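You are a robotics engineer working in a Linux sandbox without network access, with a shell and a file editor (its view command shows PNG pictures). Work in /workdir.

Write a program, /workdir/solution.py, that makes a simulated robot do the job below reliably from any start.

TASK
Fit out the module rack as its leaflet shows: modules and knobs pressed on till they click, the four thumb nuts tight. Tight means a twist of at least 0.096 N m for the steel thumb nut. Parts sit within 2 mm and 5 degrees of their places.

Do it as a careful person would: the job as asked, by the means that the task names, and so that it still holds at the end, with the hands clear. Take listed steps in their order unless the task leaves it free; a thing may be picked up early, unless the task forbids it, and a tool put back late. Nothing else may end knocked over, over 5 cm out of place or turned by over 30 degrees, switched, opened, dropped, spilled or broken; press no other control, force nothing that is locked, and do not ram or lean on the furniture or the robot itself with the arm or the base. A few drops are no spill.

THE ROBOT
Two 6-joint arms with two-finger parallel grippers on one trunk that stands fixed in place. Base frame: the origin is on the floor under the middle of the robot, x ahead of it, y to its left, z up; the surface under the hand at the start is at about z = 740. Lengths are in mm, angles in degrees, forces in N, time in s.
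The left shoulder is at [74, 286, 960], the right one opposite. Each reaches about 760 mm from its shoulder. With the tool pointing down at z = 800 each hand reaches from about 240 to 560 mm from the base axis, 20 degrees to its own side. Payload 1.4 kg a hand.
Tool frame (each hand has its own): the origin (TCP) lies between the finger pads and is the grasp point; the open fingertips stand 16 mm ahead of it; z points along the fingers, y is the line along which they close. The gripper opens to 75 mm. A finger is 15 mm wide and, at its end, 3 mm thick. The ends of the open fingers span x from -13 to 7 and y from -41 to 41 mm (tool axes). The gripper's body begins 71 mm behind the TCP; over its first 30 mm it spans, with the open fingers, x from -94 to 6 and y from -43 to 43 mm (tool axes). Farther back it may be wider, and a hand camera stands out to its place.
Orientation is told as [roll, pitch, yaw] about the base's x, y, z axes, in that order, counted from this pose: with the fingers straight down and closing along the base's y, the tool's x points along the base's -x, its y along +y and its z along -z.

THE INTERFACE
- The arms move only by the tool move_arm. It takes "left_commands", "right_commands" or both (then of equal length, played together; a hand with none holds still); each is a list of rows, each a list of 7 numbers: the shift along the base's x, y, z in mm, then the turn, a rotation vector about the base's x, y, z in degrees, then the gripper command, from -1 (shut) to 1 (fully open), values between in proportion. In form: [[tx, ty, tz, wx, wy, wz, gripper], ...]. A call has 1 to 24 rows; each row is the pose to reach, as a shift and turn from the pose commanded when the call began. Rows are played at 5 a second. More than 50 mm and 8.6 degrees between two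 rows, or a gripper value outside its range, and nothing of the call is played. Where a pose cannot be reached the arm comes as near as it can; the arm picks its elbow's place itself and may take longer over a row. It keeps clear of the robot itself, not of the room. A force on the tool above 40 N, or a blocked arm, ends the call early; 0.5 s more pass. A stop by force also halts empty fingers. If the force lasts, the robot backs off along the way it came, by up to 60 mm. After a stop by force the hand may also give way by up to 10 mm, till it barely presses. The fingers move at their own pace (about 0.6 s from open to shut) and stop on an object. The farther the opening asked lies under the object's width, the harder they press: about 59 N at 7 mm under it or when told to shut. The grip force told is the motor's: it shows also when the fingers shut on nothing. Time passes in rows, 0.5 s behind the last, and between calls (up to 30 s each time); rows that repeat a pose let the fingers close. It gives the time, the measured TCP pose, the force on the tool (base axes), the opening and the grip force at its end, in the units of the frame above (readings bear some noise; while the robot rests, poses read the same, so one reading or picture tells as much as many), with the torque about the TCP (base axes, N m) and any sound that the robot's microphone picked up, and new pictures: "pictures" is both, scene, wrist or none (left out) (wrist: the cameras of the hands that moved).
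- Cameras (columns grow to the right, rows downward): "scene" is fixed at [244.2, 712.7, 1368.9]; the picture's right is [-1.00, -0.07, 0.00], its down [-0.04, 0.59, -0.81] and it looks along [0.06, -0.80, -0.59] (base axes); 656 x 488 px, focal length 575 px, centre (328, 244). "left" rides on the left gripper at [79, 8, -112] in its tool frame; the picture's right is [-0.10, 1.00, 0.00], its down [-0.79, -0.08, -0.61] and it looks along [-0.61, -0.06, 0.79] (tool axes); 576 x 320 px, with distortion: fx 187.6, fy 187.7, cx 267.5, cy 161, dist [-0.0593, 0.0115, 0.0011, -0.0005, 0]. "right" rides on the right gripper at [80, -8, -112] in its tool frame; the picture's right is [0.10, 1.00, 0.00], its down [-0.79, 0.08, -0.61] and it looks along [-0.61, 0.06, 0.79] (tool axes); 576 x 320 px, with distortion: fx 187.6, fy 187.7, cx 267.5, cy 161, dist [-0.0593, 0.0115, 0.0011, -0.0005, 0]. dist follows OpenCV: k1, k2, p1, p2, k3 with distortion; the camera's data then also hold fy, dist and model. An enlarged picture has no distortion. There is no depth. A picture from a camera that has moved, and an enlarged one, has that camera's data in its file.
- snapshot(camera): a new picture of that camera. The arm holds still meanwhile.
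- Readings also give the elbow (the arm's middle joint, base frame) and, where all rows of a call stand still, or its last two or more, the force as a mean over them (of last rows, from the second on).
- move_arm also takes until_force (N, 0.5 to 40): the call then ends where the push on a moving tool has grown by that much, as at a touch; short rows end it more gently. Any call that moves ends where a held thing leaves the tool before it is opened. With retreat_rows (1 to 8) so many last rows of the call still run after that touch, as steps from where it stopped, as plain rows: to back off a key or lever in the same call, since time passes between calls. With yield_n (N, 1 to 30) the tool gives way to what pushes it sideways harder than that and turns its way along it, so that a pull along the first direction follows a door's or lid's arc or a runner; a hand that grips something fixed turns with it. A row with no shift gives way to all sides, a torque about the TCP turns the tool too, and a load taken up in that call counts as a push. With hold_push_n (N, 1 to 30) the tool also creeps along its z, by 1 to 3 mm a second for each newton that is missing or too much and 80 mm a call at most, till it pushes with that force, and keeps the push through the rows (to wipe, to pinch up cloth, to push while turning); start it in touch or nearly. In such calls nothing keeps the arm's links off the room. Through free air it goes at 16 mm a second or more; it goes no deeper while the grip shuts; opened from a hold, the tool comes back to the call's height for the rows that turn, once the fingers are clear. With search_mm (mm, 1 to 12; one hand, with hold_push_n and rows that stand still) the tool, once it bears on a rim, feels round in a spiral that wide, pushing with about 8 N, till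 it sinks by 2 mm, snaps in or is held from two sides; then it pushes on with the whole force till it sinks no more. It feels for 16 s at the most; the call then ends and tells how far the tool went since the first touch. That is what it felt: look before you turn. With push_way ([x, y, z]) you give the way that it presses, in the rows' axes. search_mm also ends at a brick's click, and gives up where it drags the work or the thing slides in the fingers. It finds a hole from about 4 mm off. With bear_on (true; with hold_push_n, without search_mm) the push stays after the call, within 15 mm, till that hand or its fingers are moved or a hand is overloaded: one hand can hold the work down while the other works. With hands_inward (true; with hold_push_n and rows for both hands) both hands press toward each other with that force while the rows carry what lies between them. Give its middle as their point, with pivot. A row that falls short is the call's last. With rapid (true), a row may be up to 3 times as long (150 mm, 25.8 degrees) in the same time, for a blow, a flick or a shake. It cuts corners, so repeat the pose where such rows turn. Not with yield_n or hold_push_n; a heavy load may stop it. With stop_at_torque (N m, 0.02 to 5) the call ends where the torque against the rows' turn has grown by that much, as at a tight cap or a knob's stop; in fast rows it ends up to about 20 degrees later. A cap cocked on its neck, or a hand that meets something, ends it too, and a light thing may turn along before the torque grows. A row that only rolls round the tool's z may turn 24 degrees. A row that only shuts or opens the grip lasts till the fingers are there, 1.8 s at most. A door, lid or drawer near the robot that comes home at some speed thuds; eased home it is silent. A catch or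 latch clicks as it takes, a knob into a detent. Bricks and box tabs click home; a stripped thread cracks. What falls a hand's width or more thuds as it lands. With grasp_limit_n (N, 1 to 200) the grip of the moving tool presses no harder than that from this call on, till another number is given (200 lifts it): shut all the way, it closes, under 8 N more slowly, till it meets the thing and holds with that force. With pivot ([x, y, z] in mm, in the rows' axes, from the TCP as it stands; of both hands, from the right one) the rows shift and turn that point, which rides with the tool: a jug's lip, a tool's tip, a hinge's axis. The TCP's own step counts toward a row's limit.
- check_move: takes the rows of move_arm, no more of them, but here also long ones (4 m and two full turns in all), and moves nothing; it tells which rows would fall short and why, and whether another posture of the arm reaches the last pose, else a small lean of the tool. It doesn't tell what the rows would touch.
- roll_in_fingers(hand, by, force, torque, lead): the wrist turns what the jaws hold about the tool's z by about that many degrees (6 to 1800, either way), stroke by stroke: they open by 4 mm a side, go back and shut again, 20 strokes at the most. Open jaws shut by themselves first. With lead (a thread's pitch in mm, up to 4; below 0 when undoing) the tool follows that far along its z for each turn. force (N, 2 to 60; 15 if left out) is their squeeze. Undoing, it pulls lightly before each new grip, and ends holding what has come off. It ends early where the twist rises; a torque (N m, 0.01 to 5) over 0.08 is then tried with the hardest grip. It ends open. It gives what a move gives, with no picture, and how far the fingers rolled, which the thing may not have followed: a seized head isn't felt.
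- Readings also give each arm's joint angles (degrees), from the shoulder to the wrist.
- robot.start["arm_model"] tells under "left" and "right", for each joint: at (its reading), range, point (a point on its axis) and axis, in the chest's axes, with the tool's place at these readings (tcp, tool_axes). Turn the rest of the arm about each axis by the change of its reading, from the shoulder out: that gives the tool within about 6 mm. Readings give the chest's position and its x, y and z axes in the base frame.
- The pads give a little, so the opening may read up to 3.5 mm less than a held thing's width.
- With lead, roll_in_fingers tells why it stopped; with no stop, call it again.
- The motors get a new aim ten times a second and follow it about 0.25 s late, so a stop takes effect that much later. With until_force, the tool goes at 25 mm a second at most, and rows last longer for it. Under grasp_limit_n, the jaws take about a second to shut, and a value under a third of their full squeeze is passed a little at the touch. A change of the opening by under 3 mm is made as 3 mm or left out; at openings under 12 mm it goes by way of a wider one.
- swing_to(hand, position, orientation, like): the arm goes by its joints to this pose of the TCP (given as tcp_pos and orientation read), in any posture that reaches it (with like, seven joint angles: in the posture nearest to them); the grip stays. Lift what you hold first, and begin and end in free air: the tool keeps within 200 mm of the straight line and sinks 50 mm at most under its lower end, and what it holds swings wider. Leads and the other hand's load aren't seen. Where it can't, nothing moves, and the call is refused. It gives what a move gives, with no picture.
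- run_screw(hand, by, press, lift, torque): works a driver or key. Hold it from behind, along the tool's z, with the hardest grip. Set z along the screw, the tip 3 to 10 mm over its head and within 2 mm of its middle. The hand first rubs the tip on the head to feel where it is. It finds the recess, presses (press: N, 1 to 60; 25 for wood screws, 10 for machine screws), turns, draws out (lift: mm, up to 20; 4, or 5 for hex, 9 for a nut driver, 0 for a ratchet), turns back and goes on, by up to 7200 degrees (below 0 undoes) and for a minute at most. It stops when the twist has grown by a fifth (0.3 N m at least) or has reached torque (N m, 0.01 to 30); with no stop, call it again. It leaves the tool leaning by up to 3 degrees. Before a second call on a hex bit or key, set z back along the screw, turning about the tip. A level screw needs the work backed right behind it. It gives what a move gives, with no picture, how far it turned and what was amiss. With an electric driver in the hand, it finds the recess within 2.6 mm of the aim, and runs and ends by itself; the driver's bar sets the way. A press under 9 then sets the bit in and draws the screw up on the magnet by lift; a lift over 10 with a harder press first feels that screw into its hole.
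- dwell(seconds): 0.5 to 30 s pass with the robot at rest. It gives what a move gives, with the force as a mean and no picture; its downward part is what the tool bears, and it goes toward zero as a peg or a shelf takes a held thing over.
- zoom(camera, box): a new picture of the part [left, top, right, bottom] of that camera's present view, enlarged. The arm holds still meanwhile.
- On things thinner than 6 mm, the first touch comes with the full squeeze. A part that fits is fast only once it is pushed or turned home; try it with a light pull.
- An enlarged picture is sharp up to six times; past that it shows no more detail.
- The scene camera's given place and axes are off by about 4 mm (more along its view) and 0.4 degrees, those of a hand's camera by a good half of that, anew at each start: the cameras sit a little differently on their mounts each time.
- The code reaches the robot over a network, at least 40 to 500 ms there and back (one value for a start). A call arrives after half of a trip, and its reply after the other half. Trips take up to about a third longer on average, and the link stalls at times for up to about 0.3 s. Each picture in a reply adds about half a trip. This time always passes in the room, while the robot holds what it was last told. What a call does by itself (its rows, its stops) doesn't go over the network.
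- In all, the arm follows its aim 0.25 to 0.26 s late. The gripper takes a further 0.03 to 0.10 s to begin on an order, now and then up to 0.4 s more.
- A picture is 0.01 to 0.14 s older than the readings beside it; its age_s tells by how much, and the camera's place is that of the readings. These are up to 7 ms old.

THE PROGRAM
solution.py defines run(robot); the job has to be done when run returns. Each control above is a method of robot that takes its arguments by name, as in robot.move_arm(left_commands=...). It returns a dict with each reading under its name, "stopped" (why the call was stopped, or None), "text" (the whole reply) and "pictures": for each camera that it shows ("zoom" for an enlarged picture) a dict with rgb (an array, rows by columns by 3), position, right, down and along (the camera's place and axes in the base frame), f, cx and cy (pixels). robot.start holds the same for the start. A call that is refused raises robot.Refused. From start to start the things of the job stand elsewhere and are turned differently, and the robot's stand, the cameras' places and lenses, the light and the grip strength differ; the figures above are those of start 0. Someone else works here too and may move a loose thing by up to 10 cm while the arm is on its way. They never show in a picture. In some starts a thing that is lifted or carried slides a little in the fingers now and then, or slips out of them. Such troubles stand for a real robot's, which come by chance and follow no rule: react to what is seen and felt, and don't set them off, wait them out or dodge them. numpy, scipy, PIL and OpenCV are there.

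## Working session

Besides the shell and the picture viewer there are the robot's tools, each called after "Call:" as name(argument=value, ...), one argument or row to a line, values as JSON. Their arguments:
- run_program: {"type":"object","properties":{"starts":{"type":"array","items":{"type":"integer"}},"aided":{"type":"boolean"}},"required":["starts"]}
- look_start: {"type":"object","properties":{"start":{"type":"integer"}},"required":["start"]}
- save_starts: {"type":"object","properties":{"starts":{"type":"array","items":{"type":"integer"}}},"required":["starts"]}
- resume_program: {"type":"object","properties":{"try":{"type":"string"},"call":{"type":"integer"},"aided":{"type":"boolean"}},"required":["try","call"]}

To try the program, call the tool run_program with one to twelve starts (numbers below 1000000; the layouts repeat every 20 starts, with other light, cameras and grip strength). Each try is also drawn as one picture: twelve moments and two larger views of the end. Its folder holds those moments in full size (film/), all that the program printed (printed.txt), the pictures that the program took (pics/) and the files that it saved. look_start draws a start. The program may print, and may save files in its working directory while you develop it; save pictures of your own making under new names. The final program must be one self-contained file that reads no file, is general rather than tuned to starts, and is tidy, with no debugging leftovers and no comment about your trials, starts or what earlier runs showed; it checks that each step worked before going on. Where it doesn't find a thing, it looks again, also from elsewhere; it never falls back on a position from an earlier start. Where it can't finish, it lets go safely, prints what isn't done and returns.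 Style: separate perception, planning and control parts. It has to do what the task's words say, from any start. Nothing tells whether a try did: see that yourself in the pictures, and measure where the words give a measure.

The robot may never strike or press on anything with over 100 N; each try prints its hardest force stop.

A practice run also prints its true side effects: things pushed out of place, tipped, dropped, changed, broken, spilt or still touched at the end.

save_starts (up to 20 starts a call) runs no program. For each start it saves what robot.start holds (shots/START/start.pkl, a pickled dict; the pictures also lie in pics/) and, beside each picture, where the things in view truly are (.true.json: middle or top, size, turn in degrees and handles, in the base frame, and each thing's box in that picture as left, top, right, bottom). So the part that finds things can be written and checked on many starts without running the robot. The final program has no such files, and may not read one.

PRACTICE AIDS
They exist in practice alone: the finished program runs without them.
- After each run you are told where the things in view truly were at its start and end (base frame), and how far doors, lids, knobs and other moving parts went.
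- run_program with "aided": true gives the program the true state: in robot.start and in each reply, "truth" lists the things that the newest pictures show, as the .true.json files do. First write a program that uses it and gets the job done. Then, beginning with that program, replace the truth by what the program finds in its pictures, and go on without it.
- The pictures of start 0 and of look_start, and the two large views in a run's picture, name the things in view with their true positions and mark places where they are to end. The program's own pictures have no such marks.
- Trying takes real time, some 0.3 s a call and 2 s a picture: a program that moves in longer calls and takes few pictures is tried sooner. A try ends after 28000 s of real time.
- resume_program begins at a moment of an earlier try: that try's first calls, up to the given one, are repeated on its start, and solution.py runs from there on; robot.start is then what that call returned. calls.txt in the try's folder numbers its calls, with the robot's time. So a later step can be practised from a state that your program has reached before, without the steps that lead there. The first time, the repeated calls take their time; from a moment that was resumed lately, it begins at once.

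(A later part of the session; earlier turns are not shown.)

```bash
cd /workdir && cat src/p0_geom.py src/p1_shape.py
```

```text
"""Fits out the module rack as its leaflet shows.

Sections: geometry and kinematics, shapes of the things, perception, planning, control, and the job.
Lengths are in mm and angles in radians, unless a name or a comment says degrees. A pose is a 4 x 4 matrix.
"""
import contextlib
import copy
import functools
import itertools
from collections import namedtuple

import cv2
import numpy as np
from scipy.spatial.transform import Rotation

# ======================================================================================================
# Geometry and kinematics
# ======================================================================================================

DEG = np.pi / 180
EX, EY, EZ = np.eye(3)
HANDS = ("left", "right")
SIDE = {"left": 1.0, "right": -1.0}


def rot(vector):
    return cv2.Rodrigues(np.asarray(vector, float))[0]


def rotvec(matrix):
    return Rotation.from_matrix(matrix).as_rotvec()


def unit(v):
    return v / (np.linalg.norm(v, axis=-1, keepdims=True) + 1e-12)


def pose(p=(0, 0, 0), R=np.eye(3)):
    T = np.eye(4)
    T[:3, :3], T[:3, 3] = R, p
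    return T


def inverse(T):
    return pose(-T[:3, :3].T @ T[:3, 3], T[:3, :3].T)


def carry(T, points):
    return np.asarray(points, float) @ T[:3, :3].T + T[:3, 3]


def carry_all(poses, points):
    return points @ poses[:, :3, :3].transpose(0, 2, 1) + poses[:, None, :3, 3]


def poses_of(points, axes):
    poses = np.tile(np.eye(4), (len(axes), 1, 1))
    poses[:, :3, :3], poses[:, :3, 3] = axes, points
    return poses


def shifted(T, shift):
    """A pose, or a stack of them, moved without turning."""
    T = T.copy()
    T[..., :3, 3] += shift
    return T


def nudged(T, twist):
    """The pose shifted by twist[:3] and turned about its own origin by twist[3:], both in the outer axes."""
    return pose(T[:3, 3] + twist[:3], rot(twist[3:]) @ T[:3, :3])


def twist_to(A, B):
    return np.r_[B[:3, 3] - A[:3, 3], rotvec(B[:3, :3] @ A[:3, :3].T)]


def skew(v):
    return np.array([[0, -v[2], v[1]], [v[2], 0, -v[0]], [-v[1], v[0], 0]])


def lever(offset):
    """Turns a twist about one point into the same twist about a point that lies offset from it."""
    M = np.eye(6)
    M[:3, 3:] = -skew(offset)
    return M


def angle_between(a, b):
    return np.arccos(np.clip(unit(a) @ unit(b), -1, 1))


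def turn_onto(a, b):
    """The shortest turn that takes direction a to direction b."""
    axis = np.cross(a, b)
    if np.linalg.norm(axis) < 1e-9:
        axis = np.cross(a, EX if abs(unit(a)[0]) < 0.9 else EY)
    return rot(unit(axis) * angle_between(a, b))


def wrapped(angle):
    return (angle + np.pi) % (2 * np.pi) - np.pi


def rots(axis, angles):
    """Turns about one coordinate axis (0, 1 or 2), for an array of angles."""
    angles = np.asarray(angles, float)
    i, j = (axis + 1) % 3, (axis + 2) % 3
    R = np.zeros(angles.shape + (3, 3))
    R[..., axis, axis] = 1
    R[..., i, i] = R[..., j, j] = np.cos(angles)
    R[..., j, i] = np.sin(angles)
    R[..., i, j] = -R[..., j, i]
    return R


TOOL_DOWN = np.diag([-1.0, 1.0, -1.0])
TOOL_ON_WRIST = np.array([[0, 0, 1.0], [0, 1, 0], [-1, 0, 0]])
TCP_FROM_WRIST = np.array([44.0, 0.0, 166.3])
SHOULDER_OUT, SHOULDER_Z, UPPER_ARM, FOREARM, FOREARM_RISE, WRIST = 20.0, 960.0, 264.0, 245.0, 60.0, 74.0
# The joint ranges, less a reserve; the elbow is kept short of full stretch.
JOINT_LOW = np.array([-140, -84, -66, -86, -84, -115]) * DEG
JOINT_HIGH = np.array([140, 114, 82, 86.5, 84, 115]) * DEG


def tool_axes(yaw, tilt):
    """Tool axes with a level closing line. A positive tilt lowers the camera's side of the hand."""
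    return rots(2, yaw) @ rots(1, -np.asarray(tilt, float)) @ TOOL_DOWN


def arm_base(hand):
    return np.array([60.0, 300.0 * SIDE[hand], 0.0])


def joint_frames(hand, q):
    """A point on each joint's axis, the axes, and the tool's pose."""
    turn = rots(2, q[0])
    upper, fore, wrist = (turn @ rots(1, a) for a in np.cumsum(q[1:4]))
    hand_axes = wrist @ rots(2, q[4])
    R = hand_axes @ rots(0, q[5]) @ TOOL_ON_WRIST
    foot = arm_base(hand) + SHOULDER_Z * EZ
    shoulder = foot + SHOULDER_OUT * turn[:, 0]
    elbow = shoulder + UPPER_ARM * upper[:, 2]
    fore_end = elbow + fore @ [FOREARM, 0, FOREARM_RISE]
    centre = fore_end + WRIST * wrist[:, 0]
    points = np.array([foot, shoulder, elbow, fore_end, centre, centre])
    axes = np.array([EZ, turn[:, 1], turn[:, 1], turn[:, 1], wrist[:, 2], hand_axes[:, 0]])
    return points, axes, pose(centre + R @ TCP_FROM_WRIST, R)


def forward(hand, q):
    return joint_frames(hand, q)[2]


def jacobian(hand, q):
    points, axes, T = joint_frames(hand, q)
    return np.hstack([np.cross(axes, T[:3, 3] - points), axes]).T


def joints_for(hand, T):
    """Joint angles for one tool pose or a stack of them; NaN where the arm is too short."""
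    R = T[..., :3, :3]
    centre = T[..., :3, 3] - R @ TCP_FROM_WRIST - arm_base(hand)
    q0 = np.arctan2(centre[..., 1], centre[..., 0])
    M = rots(2, -q0) @ R @ TOOL_ON_WRIST.T
    pitch = np.arctan2(-M[..., 2, 0], M[..., 0, 0])
    pitch = np.where(pitch < -np.pi / 2, pitch + 2 * np.pi, pitch)
    out = np.hypot(centre[..., 0], centre[..., 1]) - WRIST * np.cos(pitch) - SHOULDER_OUT
    up = centre[..., 2] + WRIST * np.sin(pitch) - SHOULDER_Z
    lower = np.hypot(FOREARM, FOREARM_RISE)
    cosine = (out ** 2 + up ** 2 - UPPER_ARM ** 2 - lower ** 2) / (2 * UPPER_ARM * lower)
    bend = np.arccos(np.where(np.abs(cosine) <= 1, cosine, np.nan))
    q1 = np.arctan2(out, up) - np.arctan2(lower * np.sin(bend), UPPER_ARM + lower * np.cos(bend))
    q2 = bend + np.arctan2(FOREARM_RISE, FOREARM) - np.pi / 2
    return np.stack([q0, q1, q2, pitch - q1 - q2, np.arcsin(np.clip(M[..., 1, 0], -1, 1)),
                     np.arctan2(-M[..., 1, 2], M[..., 1, 1])], -1)


def joint_room(q):
    """How far the nearest joint is from its end; negative out of reach."""
    return np.nan_to_num(np.minimum(q - JOINT_LOW, JOINT_HIGH - q).min(-1), nan=-1.0)


# ======================================================================================================
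# Shapes of the things
# ======================================================================================================

MATERIALS = ("any", "red", "blue", "yellow", "green", "brown", "wood", "grey", "dark", "steel")
MATERIAL = {name: k for k, name in enumerate(MATERIALS)}


class Shape:
    """A union of six-sided blocks and upright cylinders, with the edges by which it is found in a picture."""

    def __init__(self):
        self.planes, self.block_material, self.corners = [], [], []
        self.cylinders, self.cylinder_material = [], []
        self.lines, self.rings, self.flanks = [], [], []

    def block(self, bottom, top, material, edges="all", fillet=0.0):
        """A block between two rectangles, each given as (x0, x1, y0, y1, z)."""
        v = np.array([[r[i], r[j], r[4]] for r in (bottom, top) for i, j in ((0, 2), (1, 2), (1, 3), (0, 3))], float)
        faces = [(3, 2, 1, 0), (4, 5, 6, 7)] + [(i, (i + 1) % 4, (i + 1) % 4 + 4, i + 4) for i in range(4)]
        normals = unit(np.array([np.cross(v[f[2]] - v[f[0]], v[f[3]] - v[f[1]]) for f in faces]))
        self.planes.append(np.c_[normals, [n @ v[f[0]] for n, f in zip(normals, faces)]])
        self.block_material.append(MATERIAL[material])
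        self.corners.append(v)
        wanted = {"all": range(6), "none": [], "top": [1], "front": [5]}[edges]
        for a, b in itertools.combinations(range(6), 2):
            shared = sorted(set(faces[a]) & set(faces[b]))
            if len(shared) == 2 and (a in wanted or b in wanted):
                self.lines.append(np.r_[v[shared[0]], v[shared[1]], normals[a], normals[b], fillet])
        return self

    def box(self, x, y, z, material, edges="all", fillet=0.0):
        x, y = sorted(x), sorted(y)
        return self.block((*x, *y, z[0]), (*x, *y, z[1]), material, edges, fillet)

    def cylinder(self, x, y, radius, z, material, edges=("top", "flank", "bottom")):
        self.cylinders.append((x, y, radius, z[0], z[1]))
        self.cylinder_material.append(MATERIAL[material])
        self.rings += [(x, y, radius, height) for name, height in zip(("bottom", "top"), z) if name in edges]
        if "flank" in edges:
            self.flanks.append((x, y, radius, z[0], z[1]))
        return self

    def done(self, spacing=6.0):
        self.planes = np.array(self.planes).reshape(-1, 6, 4)
        self.cylinders = np.array(self.cylinders, float).reshape(-1, 5)
        self.lines = np.array(self.lines).reshape(-1, 13)
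        self.materials = np.array(self.block_material + self.cylinder_material)
        self.skin = self.surface(spacing)
        self.low, self.high = self.skin.min(0), self.skin.max(0)
        self.middle = (self.low + self.high) / 2
        self.radius = np.linalg.norm(self.skin - self.middle, axis=1).max() + 0.5
        return self

    def surface(self, spacing):
        """Points on the faces of all the solids."""
        def steps(length):
            return np.linspace(0, 1, 1 + int(np.ceil(length / spacing + 1e-9)))

        points = []
        for v in self.corners:
            v = v[[0, 1, 3, 2, 4, 5, 7, 6]].reshape(2, 2, 2, 3)
            grid = np.stack(np.meshgrid(*(steps(np.linalg.norm(np.diff(v, axis=k), axis=3).max()) for k in range(3))), -1)
            grid = grid[(grid % 1 == 0).any(-1)]
            points.append(np.einsum("in,jn,kn,ijkc->nc", *(np.array([1 - u, u]) for u in grid.T), v))
        for x, y, radius, z0, z1 in self.cylinders:
            rings = [(radius, z) for z in z0 + (z1 - z0) * steps(z1 - z0)]
            for r, z in rings + [(r, z) for r in radius * steps(radius)[:-1] for z in (z0, z1)]:
                angles = 2 * np.pi * steps(4 * np.pi * r)[1:]
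                points.append(np.c_[x + r * np.cos(angles), y + r * np.sin(angles), z + 0 * angles])
        return np.vstack(points)

    def hits(self, origin, rays):
        """For unit rays from one point: the distance to the first hit, and that solid's number."""
        with np.errstate(divide="ignore", invalid="ignore"):
            rate = (rays @ self.planes[:, :, :3].reshape(-1, 3).T).reshape(len(rays), len(self.planes), 6)
            t = (self.planes[:, :, 3] - self.planes[:, :, :3] @ origin) / rate
            enter, leave = np.where(rate < 0, t, -np.inf).max(2), np.where(rate >= 0, t, np.inf).min(2)
            x, y, radius, z0, z1 = self.cylinders.T
            a = rays[:, :1] ** 2 + rays[:, 1:2] ** 2
            b = rays[:, :1] * (origin[0] - x) + rays[:, 1:2] * (origin[1] - y)
            root = np.sqrt(b * b - a * ((origin[0] - x) ** 2 + (origin[1] - y) ** 2 - radius ** 2))
            t0, t1 = (z0 - origin[2]) / rays[:, 2:], (z1 - origin[2]) / rays[:, 2:]
            enter = np.hstack([enter, np.maximum((-b - root) / a, np.minimum(t0, t1))])
            leave = np.hstack([leave, np.minimum((-b + root) / a, np.maximum(t0, t1))])
            enter = np.where((enter <= leave) & (enter > 0), enter, np.inf)
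        return enter.min(1), enter.argmin(1)

    def edge_points(self, eye, spacing):
        """Points on the edges that face the eye, their tangents, and the step from a sharp edge to its fillet."""
        points, tangents, steps = [np.zeros((0, 3))], [np.zeros((0, 3))], [np.zeros((0, 3))]
        for line in self.lines:
            a, b, n1, n2, fillet = line[:3], line[3:6], line[6:9], line[9:12], line[12]
            facing, length = (int(n1 @ (eye - a) > 0) + int(n2 @ (eye - a) > 0)), np.linalg.norm(b - a)
            count = int(length / spacing)
            if facing == 0 or count == 0 or (facing == 2 and fillet > 0):
                continue
            p = a + np.outer((np.arange(count) + 0.5) / count, b - a)
            outward = unit(np.cross(b - a, eye - a))
            outward *= np.sign(outward @ (n1 + n2))
            points.append(p)
            tangents.append(np.tile((b - a) / length, (count, 1)))
            steps.append(np.tile(fillet * (outward - n1 - n2), (count, 1)))
        for x, y, radius, z in self.rings:
            angles = np.linspace(0, 2 * np.pi, max(8, int(9 * radius / spacing)), endpoint=False)
            outward = np.c_[np.cos(angles), np.sin(angles), 0 * angles]
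            points.append([x, y, z] + radius * outward)
            tangents.append(outward @ skew(EZ).T)
            steps.append(0 * outward)
        for x, y, radius, z0, z1 in self.flanks:
            count = max(1, int(1.4 * (z1 - z0) / spacing))
            heights = z0 + (z1 - z0) * (np.arange(count) + 0.5) / count
            toward = np.arctan2(eye[1] - y, eye[0] - x)
            half = np.arccos(min(1.0, radius / np.hypot(eye[0] - x, eye[1] - y)))
            for a in (toward - half, toward + half):
                points.append([x + radius * np.cos(a), y + radius * np.sin(a), 0] + np.outer(heights, EZ))
                tangents.append(np.tile(EZ, (count, 1)))
                steps.append(np.zeros((count, 3)))
        return np.vstack(points), np.vstack(tangents), np.vstack(steps)


TABLE_Z, BOARD_Z = 740.0, 750.0
COLOURS = ("red", "blue", "yellow", "green")
SLOT_Y = dict(zip(COLOURS, (63.0, 21.0, -21.0, -63.0)))
SEAT_Z, STUD_TOP = 12.7, 74.0                                      # in the rack, above the board
PANEL_Z, SHAFT_TOP, HOLE_X, HANDLE_X = 53.0, 66.5, -60.0, 7.0      # in a module, from the middle of its underside
KNOB_Z, SHAFT_X = 54.8, {"large": -26.0, "small": 46.0}
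RADIUS = {"large": 10.6, "small": 7.75, "nut": 9.15}
HEIGHT = {"large": 17.3, "small": 17.3, "nut": 12.8}
BOARD_HALF = np.array([164.4, 319.3])
# Cross-sections of a finger from its root to its tip: x0, x1, y0, y1 (outward from the pad) and z.
FINGER = np.array([[-90, 5.2, 4.35, 26.8, -65], [-54, 5.3, 2.3, 21.8, -45], [-34, 5.4, 0.5, 12.9, -25],
                   [-21.4, 5.3, -0.25, 6.7, -8], [-13.5, 5.4, -0.3, 5, 4], [-6, 5.7, 0.2, 2.5, 15]])
FINGERTIP_Z, FINGERTIP_HALF, GRIP_POINT = 16.0, 6.2, np.array([-1.0, 0.0, 11.0])       # in the tool frame


def module_shape(colour):
    shape = Shape().box((-67.8, 67.8), (-20.1, 20.1), (50.1, PANEL_Z), colour)
    shape.box((-49.75, 49.75), (-18.6, 18.6), (6.1, 50.1), colour)
    for k in (-1, 1):
        shape.block((*sorted((21 * k, 48 * k)), -16.8, 16.8, 0), (*sorted((19 * k, 49.75 * k)), -18.6, 18.6, 6.1), colour)
    shape.box((HANDLE_X - 3.9, HANDLE_X + 3.9), (-12.9, 12.9), (PANEL_Z, 72.9), "steel", fillet=1.5)
    print_z = (PANEL_Z - 0.1, PANEL_Z + 0.03)
    shape.cylinder(HOLE_X, 0, 3.35, print_z, "any", ["top"])
    for x, dial in ((SHAFT_X["large"], 15.45), (SHAFT_X["small"], 13.45)):
        shape.cylinder(x, 0, dial, print_z, "dark", ["top"])
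        shape.cylinder(x, 0, 4.6, (PANEL_Z, KNOB_Z), "steel", ["top"])
        shape.cylinder(x, 0, 3.0, (KNOB_Z, 65.3), "steel", ["top", "flank"])
    return shape.done()


def rack_shape():
    shape = Shape().box((-50.9, 50.9), (-84, 84), (0, 10), "grey", "none")
    for k in (-1, 1):
        shape.box((-70.9, 70.9), (84 * k, 98 * k), (4.8, 65.4), "brown", fillet=2)
        shape.box((50.9 * k, 68.8 * k), (-84, 84), (0, 62), "grey")
    for y in (-42, 0, 42):
        shape.box((-50.9, 50.9), (y - 1.5, y + 1.5), (0, 58), "grey", "top")
    for colour, y in SLOT_Y.items():
        shape.cylinder(HOLE_X, y, 2.2, (62, STUD_TOP), "steel", ["top", "flank"])
        shape.box((-69.2, -68.8), (y - 16.1, y + 16.1), (44, 58), colour, "front")
        shape.box((-18, 18), (y - 11.8, y + 11.8), (10, 16.8), "green", "top")
    return shape.done()


def knob_shape(size, colour):
    radius, height = RADIUS[size], HEIGHT[size]
    shape = Shape().cylinder(0, 0, radius, (0, height - 1.25), colour)
    shape.cylinder(0, 0, radius - 1.25, (height - 1.25, height - 0.1), colour, [])
    shape.cylinder(0, 0, 0.615 * radius, (height - 0.1, height), "steel", ["top"])
    return shape.cylinder(0, 0, 3.2, (-0.03, 0), "dark", ["bottom"]).done()


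def nut_shape():
    shape = Shape().cylinder(0, 0, RADIUS["nut"], (3.6, HEIGHT["nut"]), "steel")
    shape.cylinder(0, 0, 6.6, (0, 3.6), "steel", ["flank", "bottom"])
    return shape.cylinder(0, 0, 2.5, (-0.03, HEIGHT["nut"] + 0.03), "any", ["top", "bottom"]).done()


def board_shape():
    x, y = np.outer(BOARD_HALF, [-1, 1])
    shape = Shape().box(x, y, (-0.1, 0), "grey", "top").box(x, y, (-10, -0.1), "any", "none")
    return shape.box((-200, 220), (-345, 345), (-40, -10), "wood", "none").done()


def finger_blocks(shape, opening, sides=(-1, 1), sections=slice(None)):
    for k in sides:
        cuts = [(x0, x1, *sorted((k * (opening / 2 + y0), k * (opening / 2 + y1))), z)
                for x0, x1, y0, y1, z in FINGER[sections]]
        for root, tip in zip(cuts, cuts[1:]):
            shape.block(root, tip, "dark", "all" if root[4] > -30 else "none", fillet=1e-3)
    return shape


def hand_shape(opening):
    """The gripper as its own camera sees it."""
    return finger_blocks(Shape(), opening).box((-94, 12), (-46, 46), (-101, -66), "dark", "none").done()
```

```bash
cd /workdir && cat src/p7_arm.py src/p8_scout.py
```

```text
# ======================================================================================================
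# Control: arms and cameras
# ======================================================================================================

class Setback(Exception):
    """A step did not work out; it may be tried anew."""


def tool_reading(reply, hand):
    turn = Rotation.from_euler("xyz", reply[f"{hand}_orientation"], degrees=True).as_matrix()
    return pose(reply[f"{hand}_tcp_pos"], turn @ TOOL_DOWN)


class Arm:
    """Moves one hand to true poses, making up for the arm's errors and for the friction in its joints."""

    FRICTION = np.array([0.3, 0.7, 0.55, 0.45, 0.45, 0.4]) * DEG     # how far a joint trails its command
    STIFFNESS = np.array([80, 80, 80, 10, 10, 10]) * 1e3             # N mm for each radian that it is held back
    WIDEST, FULL_GRIP = 75.0, 200.0

    def __init__(self, robot, world, hand):
        self.robot, self.world, self.hand, self.errors = robot, world, hand, world.errors[hand]
        self.white = None
        self.grip = 1.0
        self.sounds = []
        self.read(robot.start)
        self.aim = self.q.copy()            # the joint angles last commanded
        self.aim_known = True
        self.slack = np.zeros(6)            # the middle of the range of commands over which each joint sticks

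    @property
    def q(self):
        return self.world.joints[self.hand]

    @property
    def pose(self):
        return self.world.pose(self.hand)

    def call(self, name, **arguments):
        try:
            return getattr(self.robot, name)(**arguments)
        except self.robot.Refused as refusal:
            raise Setback(f"{name} was refused: {refusal}") from refusal

    def read(self, reply):
        self.reply, self.opening = reply, reply[f"{self.hand}_opening"]
        self.sounds.append(str(reply.get("heard") or ""))
        self.note(tool_reading(reply, self.hand))

    def note(self, reading):
        q = joints_for(self.hand, reading)
        if np.isnan(q).any():
            told = np.array(self.reply[f"{self.hand}_joint angles"]) - [0, 0, 0, 90, 0, 90, 0]
            q = told[[0, 1, 3, 4, 5, 6]] * [-SIDE[self.hand], 1, 1, 1, SIDE[self.hand], -SIDE[self.hand]] * DEG
        self.world.arm_moved(self.hand, q)

    def clicked(self):
        """Whether something has clicked home since this was last asked."""
        sounds, self.sounds = " ".join(self.sounds), []
        return "snap" in sounds or "click" in sounds

    def send(self, aims, **options):
        """Plays joint commands as rows."""
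        pace = 3.0 if options.get("rapid") else 1.35
        aims = [q for a, b in zip([self.aim, *aims], aims) for q in joint_steps(self.hand, [a, b], pace) or [b]]
        for first in range(0, len(aims), 24):
            origin, batch = forward(self.hand, self.aim), aims[first:first + 24]
            twists = [twist_to(origin, forward(self.hand, q)) for q in batch]
            rows = [[float(v) for v in (*twist[:3], *twist[3:] / DEG, self.grip)] for twist in twists]
            self.read(self.call("move_arm", **{f"{self.hand}_commands": rows}, **options))
            trouble = self.reply["stopped"] or next((self.reply[key] for key in self.reply if "reach" in key), None)
            if trouble:
                self.aim, self.aim_known = self.q + self.slack, False
                raise Setback(f"the {self.hand} arm stopped: {trouble}")
            self.aim = batch[-1]

    def regain_aim(self):
        """After a stop the commanded pose is unknown; a swing to where the hand is makes it known again."""
        q = np.clip(self.q, JOINT_LOW, JOINT_HIGH)
        T = forward(self.hand, q)
        turn = Rotation.from_matrix(T[:3, :3] @ TOOL_DOWN.T).as_euler("xyz", degrees=True)
        with contextlib.suppress(Setback):
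            self.read(self.call("swing_to", hand=self.hand, position=T[:3, 3].tolist(), orientation=turn.tolist(),
                                like=self.reply[f"{self.hand}_joint angles"]))
            self.aim, self.aim_known, self.slack = q, True, np.zeros(6)

    def leads(self, path):
        """The commands that make the joints follow a path of readings in spite of their friction."""
        lead, aims = np.clip(self.aim - self.q - self.slack, -self.FRICTION, self.FRICTION), []
        for before, q in zip([self.q, *path], path):
            lead = np.clip(lead + 4 * (q - before), -self.FRICTION, self.FRICTION)
            aims.append(q + self.slack + lead)
        return aims

    def follow(self, path, wait=0, free=True, **options):
        """Goes along a path of readings, after some rows of rest. In free air it learns how the joints trail."""
        if len(path) == 0:
            return
        before, aims = self.q, self.leads(path)
        self.send([self.aim] * wait + aims + aims[-1:], **options)
        if free:
            moved = (np.abs(self.q - before) > 0.08 * DEG) & (np.abs(aims[-1] - path[-1] - self.slack) > 0.99 * self.FRICTION)
            slack, trail = self.slack + 0.5 * moved * (path[-1] - self.q), self.aim - self.q
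            self.slack = np.clip(np.clip(slack, trail - 1.4 * self.FRICTION, trail + 1.4 * self.FRICTION), -4 * DEG, 4 * DEG)

    def joints_at(self, T):
        q = self.errors.joints(T, self.world.sense[self.hand])
        if joint_room(q) < -2 * DEG:
            raise Setback(f"the {self.hand} arm does not reach that pose")
        return q

    def line(self, start, T, pace):
        """Readings along the straight line between two true poses, pace mm a row."""
        twist = twist_to(start, T)
        count = int(np.ceil(max(np.linalg.norm(twist[:3]) / pace, np.linalg.norm(twist[3:]) / (3 * DEG), 1)))
        return [self.joints_at(nudged(start, twist * k / count)) for k in range(1, count + 1)]

    def go(self, T, pace=10.0, free=True):
        self.follow(self.line(self.pose, T, pace), free=free)

    def dip(self, T, rise, depth):
        """Lifts the hand to rise above a pose and lets it down gently, at most to depth below it."""
        top = shifted(T, rise * EZ)
        up = self.line(self.pose, top, 8.0)
        self.follow(up + up[-1:] + self.line(top, shifted(T, -depth * EZ), 3.5), free=False)

    def press(self, T, point, force, rows=3):
        """Pushes down at a point with about so many N, while something keeps the tool near a pose."""
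        reach = lever(point - T[:3, 3]) @ jacobian(self.hand, self.joints_at(T))
        goal = self.joints_at(T) + self.slack - force * reach[2] / self.STIFFNESS
        self.send([*np.linspace(self.aim, goal, rows + 1)[1:], goal])

    def points(self):
        """Points on the hand and on what it holds."""
        held, width = self.world.held(self.hand), max(self.opening, (self.grip + 1) / 2 * self.WIDEST)
        return np.vstack([hand_points(self.world.mount(self.hand), width), *([carry(held.local, held.shape.skin)] if held else [])])

    def above(self, T):
        """The pose straight over another from which the hand can travel, or the highest that the arm reaches."""
        lift = terrain_of(self.world).lift_needed(T[None], self.points())[0]
        for height in np.linspace(max(lift, 0), 0, 12):
            if joint_room(self.errors.joints(shifted(T, height * EZ))) > 0:
                break
        return shifted(T, height * EZ)

    def rise(self):
        top = self.above(self.pose)
        if top[2, 3] > self.pose[2, 3] + 8:
            start = shifted(self.pose, min(20, top[2, 3] - self.pose[2, 3]) * EZ)
            self.follow(self.line(self.pose, start, 7.0) + self.line(start, top, 20.0))
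        if not self.aim_known:
            self.regain_aim()

    def travel(self, T):
        """Goes to a true pose over everything in the way."""
        self.travel_by_joints(self.joints_at(T))

    def travel_by_joints(self, goal):
        self.rise()
        self.follow(plan_way(self.errors, terrain_of(self.world), self.q, goal, self.points()))

    def park(self):
        goal = PARKED * [SIDE[self.hand], 1, 1, 1, 1, 1]
        if np.abs(goal - self.q).max() > 5 * DEG:
            self.travel_by_joints(goal)

    def open_to(self, width):
        """Sets the opening that the fingers take from the next row on."""
        self.grip = float(np.clip(2 * width / self.WIDEST - 1, -1, 1))

    def work_fingers(self, width, rows=4):
        self.open_to(width)
        self.send([self.aim] * rows, grasp_limit_n=self.FULL_GRIP)

    def snapshot(self):
        data = self.call("snapshot", camera=self.hand)["pictures"][self.hand]
        if self.white is None:
            self.white = white_of(data["rgb"])
        return self.take_in(data)

    def zoom(self, towards, times):
        """An enlarged picture round a direction, given as tangents of angles from the camera's axis."""
        lens = self.robot.start["pictures"][self.hand]
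        size = np.array(lens["rgb"].shape[1::-1])
        half = size / (2 * times)
        middle = np.clip([lens["cx"], lens["cy"]] + lens["f"] * towards * (1 - 0.05 * min(towards @ towards, 2)),
                         half, size - half)
        box = [int(v) for v in (*middle - half, *middle + half)]
        return self.take_in(self.call("zoom", camera=self.hand, box=box)["pictures"]["zoom"])

    def take_in(self, data):
        self.note(camera_pose(data) @ inverse(self.world.mounts[self.hand]))
        picture = Picture(data, self.white)
        picture.T, picture.hand = self.world.camera(self.hand), (hand_shape(self.opening), self.pose)
        return picture


# ======================================================================================================
# Control: looking for things
# ======================================================================================================

class Scout:
    """Leads the hands' cameras to where they find the things, and keeps the estimates fresh."""

    LOCK_ON = [(370, 90, -15, 12), (400, 170, -40, 15), (330, 20, -35, 18), (420, 120, 15, 15)]     # x, y, yaw, tilt
    LIKELY, CERTAIN, IN_PLACE = 0.42, 0.55, 0.38        # shares of a thing's edges that have to be found

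    def __init__(self, world, arms):
        self.world, self.arms, self.hand = world, arms, HANDS[0]
        self.rng = np.random.default_rng(0)
        self.album = []                 # survey pictures, taken since anything was last moved
        self.refuted = []               # places that looked like a part from afar, but not from close by

    def use(self, hand):
        """Clears the bench of the other arm."""
        for other, arm in self.arms.items():
            if other != hand:
                arm.park()
        self.hand = hand
        return self.arms[hand]

    def observe(self, arm, picture):
        scores = self.world.observe(picture, arm.hand, arm.opening)
        for thing, score in scores.items():
            if picture.f > 1.2 * np.linalg.norm(self.world.middle(thing) - picture.eye):
                thing.doubts = thing.doubts + 1 if score < 0.8 * POOR_MATCH else 0
        return scores

    def look(self, arm, point, times):
        """Takes in an enlarged picture round a point; returns it, and how well the things in it matched."""
        local = carry(inverse(self.world.camera(arm.hand)), point)
        picture = arm.zoom(local[:2] / local[2], times)
        return picture, self.observe(arm, picture)

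    def look_at(self, arm, thing, times):
        return self.look(arm, self.world.middle(thing), times)[1].get(thing, 0.0)

    def viewpoints(self, hand, centre, low, high, count=2500):
        return Viewpoints(self.world, terrain_of(self.world), hand, centre + low, centre + high, count, self.rng)

    def best_viewpoint(self, centre, low, high, rate):
        """Of the poses with a camera in a box, the one that is rated best: its rating, hand and pose."""
        options = [(0.0, None, None)]
        for hand in HANDS:
            views = self.viewpoints(hand, centre, low, high)
            if len(views.poses):
                rating = rate(views) * views.nearness * (1.0 if hand == self.hand else 0.65)
                options.append((rating.max(), hand, views.poses[rating.argmax()]))
        return max(options, key=lambda option: option[0])

    def go_to_look(self, hand, T):
        arm = self.use(hand)
        arm.rise()
        arm.open_to(LOOKING_WIDTH)
        arm.travel(T)
        return arm

    # ---- Tying the arms to the room

    def prepare(self):
        for hand in HANDS:
            self.lock_on(hand)
            self.calibrate(hand, 3)
        self.world.anchor(self.world.board)

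    def lock_on(self, hand):
        """Finds the rack in a wide picture, which ties this arm's readings to the room."""
        world, side = self.world, SIDE[hand]
        for x, y, yaw, tilt in self.LOCK_ON:
            arm = self.go_to_look(hand, pose((x, y * side, 1010), tool_axes(yaw * side * DEG, tilt * DEG)))
            wide = arm.snapshot()
            fit = find_rack(world, wide)
            if fit and fit.score > 0.57:
                break
        else:
            raise Setback("the rack is not to be seen")
        if not world.rack.found:
            level = pose((*fit.T[:2, 3], BOARD_Z), rots(2, np.arctan2(fit.T[1, 0], fit.T[0, 0])))
            world.put(world.rack, level, spread((60, 60, 0.1), (0.05, 0.05, 10)))
        world.seen_at(hand, world.rack, inverse(wide.T) @ fit.T, 4 * fit.covariance + spread(1, 0.3))
        self.observe(arm, wide)
        if not world.board.found:
            guess = world.pose(world.rack) @ pose((-60, 0, 0))
            level = best_guesses(world.board.shape, [guess], world.solids(), [wide], 40, 1)[0]
            world.put(world.board, level, spread((5, 5, 0.1), (0.05, 0.05, 1)))
        self.look(arm, world.pose(world.rack)[:3, 3] - 30 * EX, 2)

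    def calibrate(self, hand, count):
        """Looks at the rack from those postures in which the arm's errors are least known."""
        world, centre = self.world, self.world.pose(self.world.rack)[:3, 3]
        views = self.viewpoints(hand, centre, [-260, -300, 190], [120, 300, 330])
        usable = np.flatnonzero(views.worth(centre[None] + 70 * EZ, CLOSE_WINDOW)[:, 0] > 0.35)[:100]
        rates = np.zeros((len(usable), 6, len(world.P)))
        for rate, q, T in zip(rates, views.joints[usable], views.poses[usable]):
            rate[:, world.arm_slot[hand]] = lever(centre - T[:3, 3]) @ world.errors[hand].rate(q, 0.0)
        rates = (rates - world.rate(world.rack)) * np.repeat([1, 150], 3)[:, None]
        for _ in range(count):
            arm = self.go_to_look(hand, views.poses[usable[((rates @ world.P) * rates).sum((1, 2)).argmax()]])
            self.observe(arm, arm.snapshot())
            self.look(arm, centre + 30 * EZ, 2)

    # ---- Searching

    def search(self, wanted, count, views):
        """Surveys the bench, least seen places first, till so many of the wanted things are found."""
        world, unread, tried = self.world, list(self.album), []
        for taken in itertools.count():
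            for thing in world.parts:
                if thing.loose and thing.doubts > 2:
                    world.forget(thing)
            for picture in unread:
                self.spot_modules(picture)
            done = taken == views
            while unread and (done or all(module.found for module in world.modules.values())):
                self.spot_small_parts(unread.pop(), tried)
            if done or sum(thing.found for thing in wanted) >= count:
                return
            self.album.append(self.survey([thing for thing in wanted if not thing.found]))
            unread.append(self.album[-1])

    def survey(self, missing):
        """Takes the picture that best shows the places where the missing things may still be."""
        world, terrain, rack = self.world, terrain_of(self.world), self.world.pose(self.world.rack)
        x, y = (np.arange(low + 12, high - 5, 20) for low, high in SEARCH_AREA.T)
        places = carry(rack, [(a, b, 0) for a in x for b in y])
        places[:, 2] = world.floor(places) + 8
        places = places[terrain.at(places) < places[:, 2] + 12]
        odds = np.ones(len(places))
        for thing in missing:
            if thing.last_place is not None:
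                odds += 30 * np.exp(-(np.linalg.norm((places - thing.last_place)[:, :2], axis=1) / 110) ** 4)
        for picture in self.album:
            odds *= 1 - 0.97 * np.minimum(1.3 * terrain.shown(picture, places), 1)
        _, hand, T = self.best_viewpoint(rack[:3, 3], [-280, -380, 190], [160, 380, 330],
                                         lambda views: views.worth(places, SURVEY_WINDOW) @ odds)
        if hand is None:
            raise Setback("no hand gets to a place from which to search")
        arm = self.go_to_look(hand, T)
        picture = arm.zoom(SURVEY_WINDOW.mean(0), 2)
        self.observe(arm, picture)
        return picture

    def spot_modules(self, picture):
        for colour, module in self.world.modules.items():
            spots = [] if module.found else module_spots(self.world, picture, colour)
            for _, place in sorted(spots, key=lambda spot: -spot[0])[:1]:
                self.accept(Verdict(self.world, [module], place, self.album, 35), self.LIKELY)

    def spot_small_parts(self, picture, tried):
        world = self.world
        spots = sorted(small_spots(world, picture), key=lambda spot: -spot[0] - 0.2 * bool(spot[2]))
        for _, place, colours in spots[:20]:
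            things = [knob for knob in world.knobs if knob.colour in colours]
            things = things or [min(world.nuts, key=lambda nut: nut.score + nut.sure)]
            things = [thing for thing in things if not thing.sure]
            if things and not any(np.linalg.norm(place - spot) < 9 for spot in self.refuted) \
                    and sum(np.linalg.norm(place - spot) < 9 for spot in tried) < 2:
                tried.append(place)
                verdict = Verdict(world, things, place, self.album, 6)
                self.accept(verdict, max(self.LIKELY, verdict.thing.score if verdict.score else 0))

    def accept(self, verdict, least):
        """Takes a thing to lie as the verdict says, if it matches well enough and nothing else lies there."""
        world = self.world
        if verdict.score <= least:
            return False
        thing, middle = verdict.thing, carry(verdict.fit.T, verdict.thing.shape.middle)
        if any(other.loose and other is not thing and np.linalg.norm(world.middle(other) - middle) < 12 for other in world.parts):
            return False
        world.put(thing, verdict.fit.T, verdict.fit.covariance + spread((1.2, 1.2, 0), (0, 0, 0.5)))
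        thing.score = verdict.score
        return True

    def examine(self, thing):
        """Looks closely at where a thing is thought to lie, from more sides till it is clear what lies there and how."""
        world, place, pictures = self.world, self.world.middle(thing), []
        rivals = [other for other in world.knobs if other.colour == thing.colour and not other.sure and thing.round]
        world.forget(thing)

        def rate(views):
            rays = unit(views.eyes - place)
            rating = views.worth(place + level_shifts(6, 6), CLOSE_WINDOW).mean(1) ** 2 * (1 - 0.9 * np.maximum(rays[:, 2] - 0.7, 0))
            for picture in pictures:
                rating *= np.minimum(np.linalg.norm(rays - unit(picture.eye - place), axis=1), 1.0)
            return rating / np.linalg.norm(views.eyes - place, axis=1)

        for count in range(1, 5):
            _, hand, T = self.best_viewpoint(place, [-230, -230, 150], [200, 230, 270], rate)
            if hand is None:
                break
            pictures.append(self.look(self.go_to_look(hand, T), place, 4 if thing.round else 2)[0])
            verdict = Verdict(world, rivals or [thing], place, pictures, 10 if thing.round else 25)
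            clear = verdict.lead * np.sqrt(count) > 0.1
            if (clear or count == 4) and self.accept(verdict, self.CERTAIN - 0.03 * (count - 1)):
                verdict.thing.sure = True
                return
            if verdict.score < 0.22 + 0.07 * count:
                break
        self.refuted.append(place)

    def locate(self, things):
        """One of these things, once it is known where and how it lies."""
        world = self.world
        for _ in range(8):
            modules = [module for module in world.modules.values() if not module.found or module.doubts > 2]
            if modules:
                self.search(list(world.modules.values()), len(world.modules), 6)
            if not any(thing.found for thing in things):
                self.search(things, 1, 8)
            found = [thing for thing in things if thing.found]
            if not found:
                self.album, self.refuted = [], []
                raise Setback(f"the {things[0]} is not to be seen")
            thing = max(found, key=lambda thing: world.middle(thing)[1] + 1000 * thing.sure + 2000 * (not thing.loose))
            if thing.sure:
                return thing
            self.examine(thing)
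        raise Setback(f"the {things[0]} cannot be told from other things")

    # ---- Keeping track

    def confirm(self, arm, thing, times):
        """Refines the place of a loose thing from over it, and makes sure that it still lies there."""
        self.world.loosen(thing, (0.7, 0.7, 0), (0, 0, 0.7))
        if self.look_at(arm, thing, times) < self.IN_PLACE:
            thing.sure = False
            raise Setback(f"the {thing} is not as it was last seen")

    def track(self, arm, thing, point, times):
        """Refines the pose of a held thing, which may have slid, and of what is to be seen round a point."""
        world = self.world
        world.loosen(thing, (0.1, 0.1, 0.7), 0.4)
        picture, scores = self.look(arm, point, times)
        score = scores.get(thing, 0.0)
        if score < self.CERTAIN:
            fit = find_held(world, thing, picture)
            if fit and fit.score > max(score + 0.08, self.IN_PLACE):
                world.put(thing, inverse(arm.pose) @ fit.T, spread(0.3, 0.7), arm.hand)
                world.loosen(thing, (0.3, 0.3, 2), 1)
                score = self.observe(arm, picture).get(thing, 0.0)
        return score
```

```bash
cd /workdir && cat tmp/dev.py tmp/sv.py tmp/lib.py
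```

```text
# ---- development harness ----
import pickle, time, traceback
np.set_printoptions(precision=1, suppress=True, linewidth=200)
D6 = np.array([1, 1, 1, 57.3, 57.3, 57.3])
SPY = []
def log(*a):
    with open('trace.txt', 'a') as f: print('[%d]' % (len(SPY[0].log) - 1), *[('%.2f' % x if isinstance(x, (float, np.floating)) else x) for x in a], file=f)
class Spy:
    def __init__(s, robot):
        s._r = robot; s.start = robot.start; s.Refused = robot.Refused; s.log = [('start', {}, s.strip(robot.start), None)]; SPY[:] = [s]
    def strip(s, r):
        d = {k: v for k, v in r.items() if k != 'pictures'}
        d['pictures'] = {c: {k: v for k, v in p.items() if k != 'rgb'} for c, p in r.get('pictures', {}).items()}
        return d
    def __getattr__(s, name):
        def call(**kw):
            r = getattr(s._r, name)(**kw); s.log.append((name, kw, s.strip(r), {}))
            return r
        return call
    def save(s): pickle.dump(s.log, open('log.pkl', 'wb'))
def extras(r):
    usual = ('tcp_pos','orientation','contact_force','moment','opening','grip_force','joint angles','elbow','chest','clock','text','truth','pictures','allow a turn','mean force')
    return {k: v for k, v in r.items() if v is not None and not any(u in k for u in usual)}
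def status(arm):
    r = arm.reply; h = arm.hand
    return f"F{np.array(r[h+'_contact_force'])} M{np.array(r[h+'_moment'])} op {r[h+'_opening']} {extras(r) or ''}"
def overlay(world, p, name):
    solids = world.solids() + [p.hand]; E = Edges(p, solids, range(len(solids))).search(3)
    im = np.ascontiguousarray(np.clip(p.image[:, :, ::-1] * 1.3, 0, 255).astype(np.uint8)); miss, w, _ = E.compare([T for _, T in solids], 1.0)
    for px, ww in zip(E.pixels, w): cv2.circle(im, tuple(int(v) for v in np.round(px * 16)), 14, (0, 255, 0) if ww > .4 else (255, 0, 255), -1, cv2.LINE_AA, 4)
    cv2.imwrite(name, im, [cv2.IMWRITE_JPEG_QUALITY, 88])
_observe = World.observe
def observe_logged(self, picture, hand, opening):
    before = self.camera(hand); sc = _observe(self, picture, hand, opening)
    log('  see', hand[0], 'f%.0f' % picture.f, 'cam', twist_to(before, picture.T) * D6, ' '.join(''.join(w[0] for w in str(t).split()) + '%.2f' % v for t, v in sc.items()))
    overlay(self, picture, 'o%04d.jpg' % (len(SPY[0].log) - 1))
    return sc
World.observe = observe_logged
def inrack(world, p): return carry(inverse(world.pose(world.rack)), p)
def dump(world):
    for t in world.parts:
        if t.found: log('PART', str(t).replace(' ', '_'), inrack(world, world.middle(t)), 'a%.0f' % (np.arccos(np.clip(world.pose(t)[2, 2], -1, 1)) / DEG), t.score, 'sure' * t.sure)
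_verdict = Verdict.__init__
def verdict_logged(self, world, things, place, pictures, span):
    t0 = time.process_time(); _verdict(self, world, things, place, pictures, span)
    if self.score: log('  verdict', inrack(world, place).round(), span, 'n%d' % len(self.views), self.thing, 'a%.0f' % (np.arccos(np.clip(self.fit.T[2, 2], -1, 1)) / DEG), self.score, self.lead, 'cpu', time.process_time() - t0)
Verdict.__init__ = verdict_logged

def run(robot):
    try:
        spy=Spy(robot); t0=time.process_time()
        world=World({h:inverse(tool_reading(robot.start,h))@camera_pose(robot.start['pictures'][h]) for h in HANDS})
        arms={h:Arm(spy,world,h) for h in HANDS}; scout=Scout(world,arms)
        scout.prepare(); log('prepared',arms['right'].reply['clock'],time.process_time()-t0)
        scout.search(world.parts,99,10); log('searched',max(a.reply['clock'] for a in arms.values()),time.process_time()-t0)
        dump(world)
        for t in sorted([t for t in world.parts if t.found],key=lambda t:world.middle(t)[1]):
            if t.found and not t.sure: log('examine',t); scout.examine(t)
        log('examined',max(a.reply['clock'] for a in arms.values()),time.process_time()-t0)
        dump(world)
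    except Exception: log(traceback.format_exc())
    finally: SPY[0].save()
import sys,glob,pickle,json,os,time
for f in sorted(glob.glob('/workdir/src/p[0-9]*.py')): exec(compile(open(f).read(),f,'exec'))
np.set_printoptions(precision=2,suppress=True,linewidth=200)
D6=np.array([1,1,1,57.3,57.3,57.3])
def readpose(r,h): return pose(r[h+'_tcp_pos'],Rotation.from_euler('xyz',r[h+'_orientation'],degrees=True).as_matrix()@TOOL_DOWN)
def load(run):
    L=pickle.load(open(run+'/log.pkl','rb')); files=sorted(glob.glob(run+'/pics/*.png')); files=[f for f in files if '/000_' not in f]
    out=[]; k=0; last=L[0][2]
    for i,(name,kw,r,*rest) in enumerate(L[1:]):
        if 'left_tcp_pos' in r: last=r
        for c,p in r.get('pictures',{}).items():
            out.append(dict(cam=kw['camera'],zoom=name=='zoom',data=p,file=files[k],read=last,i=i+1)); k+=1
    return L,out
def pdata(e): return dict(e['data'],rgb=cv2.imread(e['file'])[:,:,::-1])
def draw(p,solids,wanted,sc=1,reach=3,gain=1):
    E=Edges(p,solids,wanted).search(reach); im=np.clip(p.image[:,:,::-1]*gain,0,255).astype(np.uint8); im=cv2.resize(im,None,fx=sc,fy=sc,interpolation=cv2.INTER_CUBIC)
    miss,w,_=E.compare([T for _,T in solids],1.0)
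    for px,ww in zip(E.pixels,w):
        cv2.circle(im,tuple(np.round(((px+.5)*sc-.5)*16).astype(int)),16,(0,255,0) if ww>.4 else (255,0,255),-1,cv2.LINE_AA,4)
    return im
def montage(ims,cols,path='/workdir/tmp/a.png'):
    H=max(i.shape[0] for i in ims); W=max(i.shape[1] for i in ims); ims=[np.pad(i,((0,H-i.shape[0]),(0,W-i.shape[1]),(0,0))) for i in ims]
    while len(ims)%cols: ims.append(0*ims[0])
    cv2.imwrite(path,np.vstack([np.hstack(ims[i:i+cols]) for i in range(0,len(ims),cols)]))
RACKS=[(411,-30),(461,20),(461,120),(411,70),(561,20),(511,20),(461,20),(511,20),(461,120),(511,20),(561,-30),(511,-80),(511,-30),(511,20),(511,70),(461,20),(461,-30),(461,-30),(511,70),(461,-80)]
class Replay:
    """feeds logged pictures to a fresh World"""
    def __init__(s,run):
        s.L,s.P=load(run); st=s.L[0][2]
        s.world=World({h:inverse(readpose(st,h))@camera_pose(st['pictures'][h]) for h in HANDS}); s.white={}; s.at=0
    def pictures(s):
        for e in s.P:
            h=e['cam']
            if h=='scene': continue
            for name,kw,r,_ in s.L[s.at:e['i']]:
                for k in HANDS:
                    if k+'_tcp_pos' in r:
                        q=joints_for(k,readpose(r,k))
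                        if np.isfinite(q).all(): s.world.arm_moved(k,q)
            s.at=e['i']; d=pdata(e)
            if h not in s.white: s.white[h]=white_of(d['rgb'])
            s.world.arm_moved(h,joints_for(h,camera_pose(d)@inverse(s.world.mounts[h])))
            p=Picture(d,s.white[h]); op=e['read'][h+'_opening']; p.T=s.world.camera(h); p.hand=(hand_shape(op),s.world.pose(h))
            yield e,h,op,p
```

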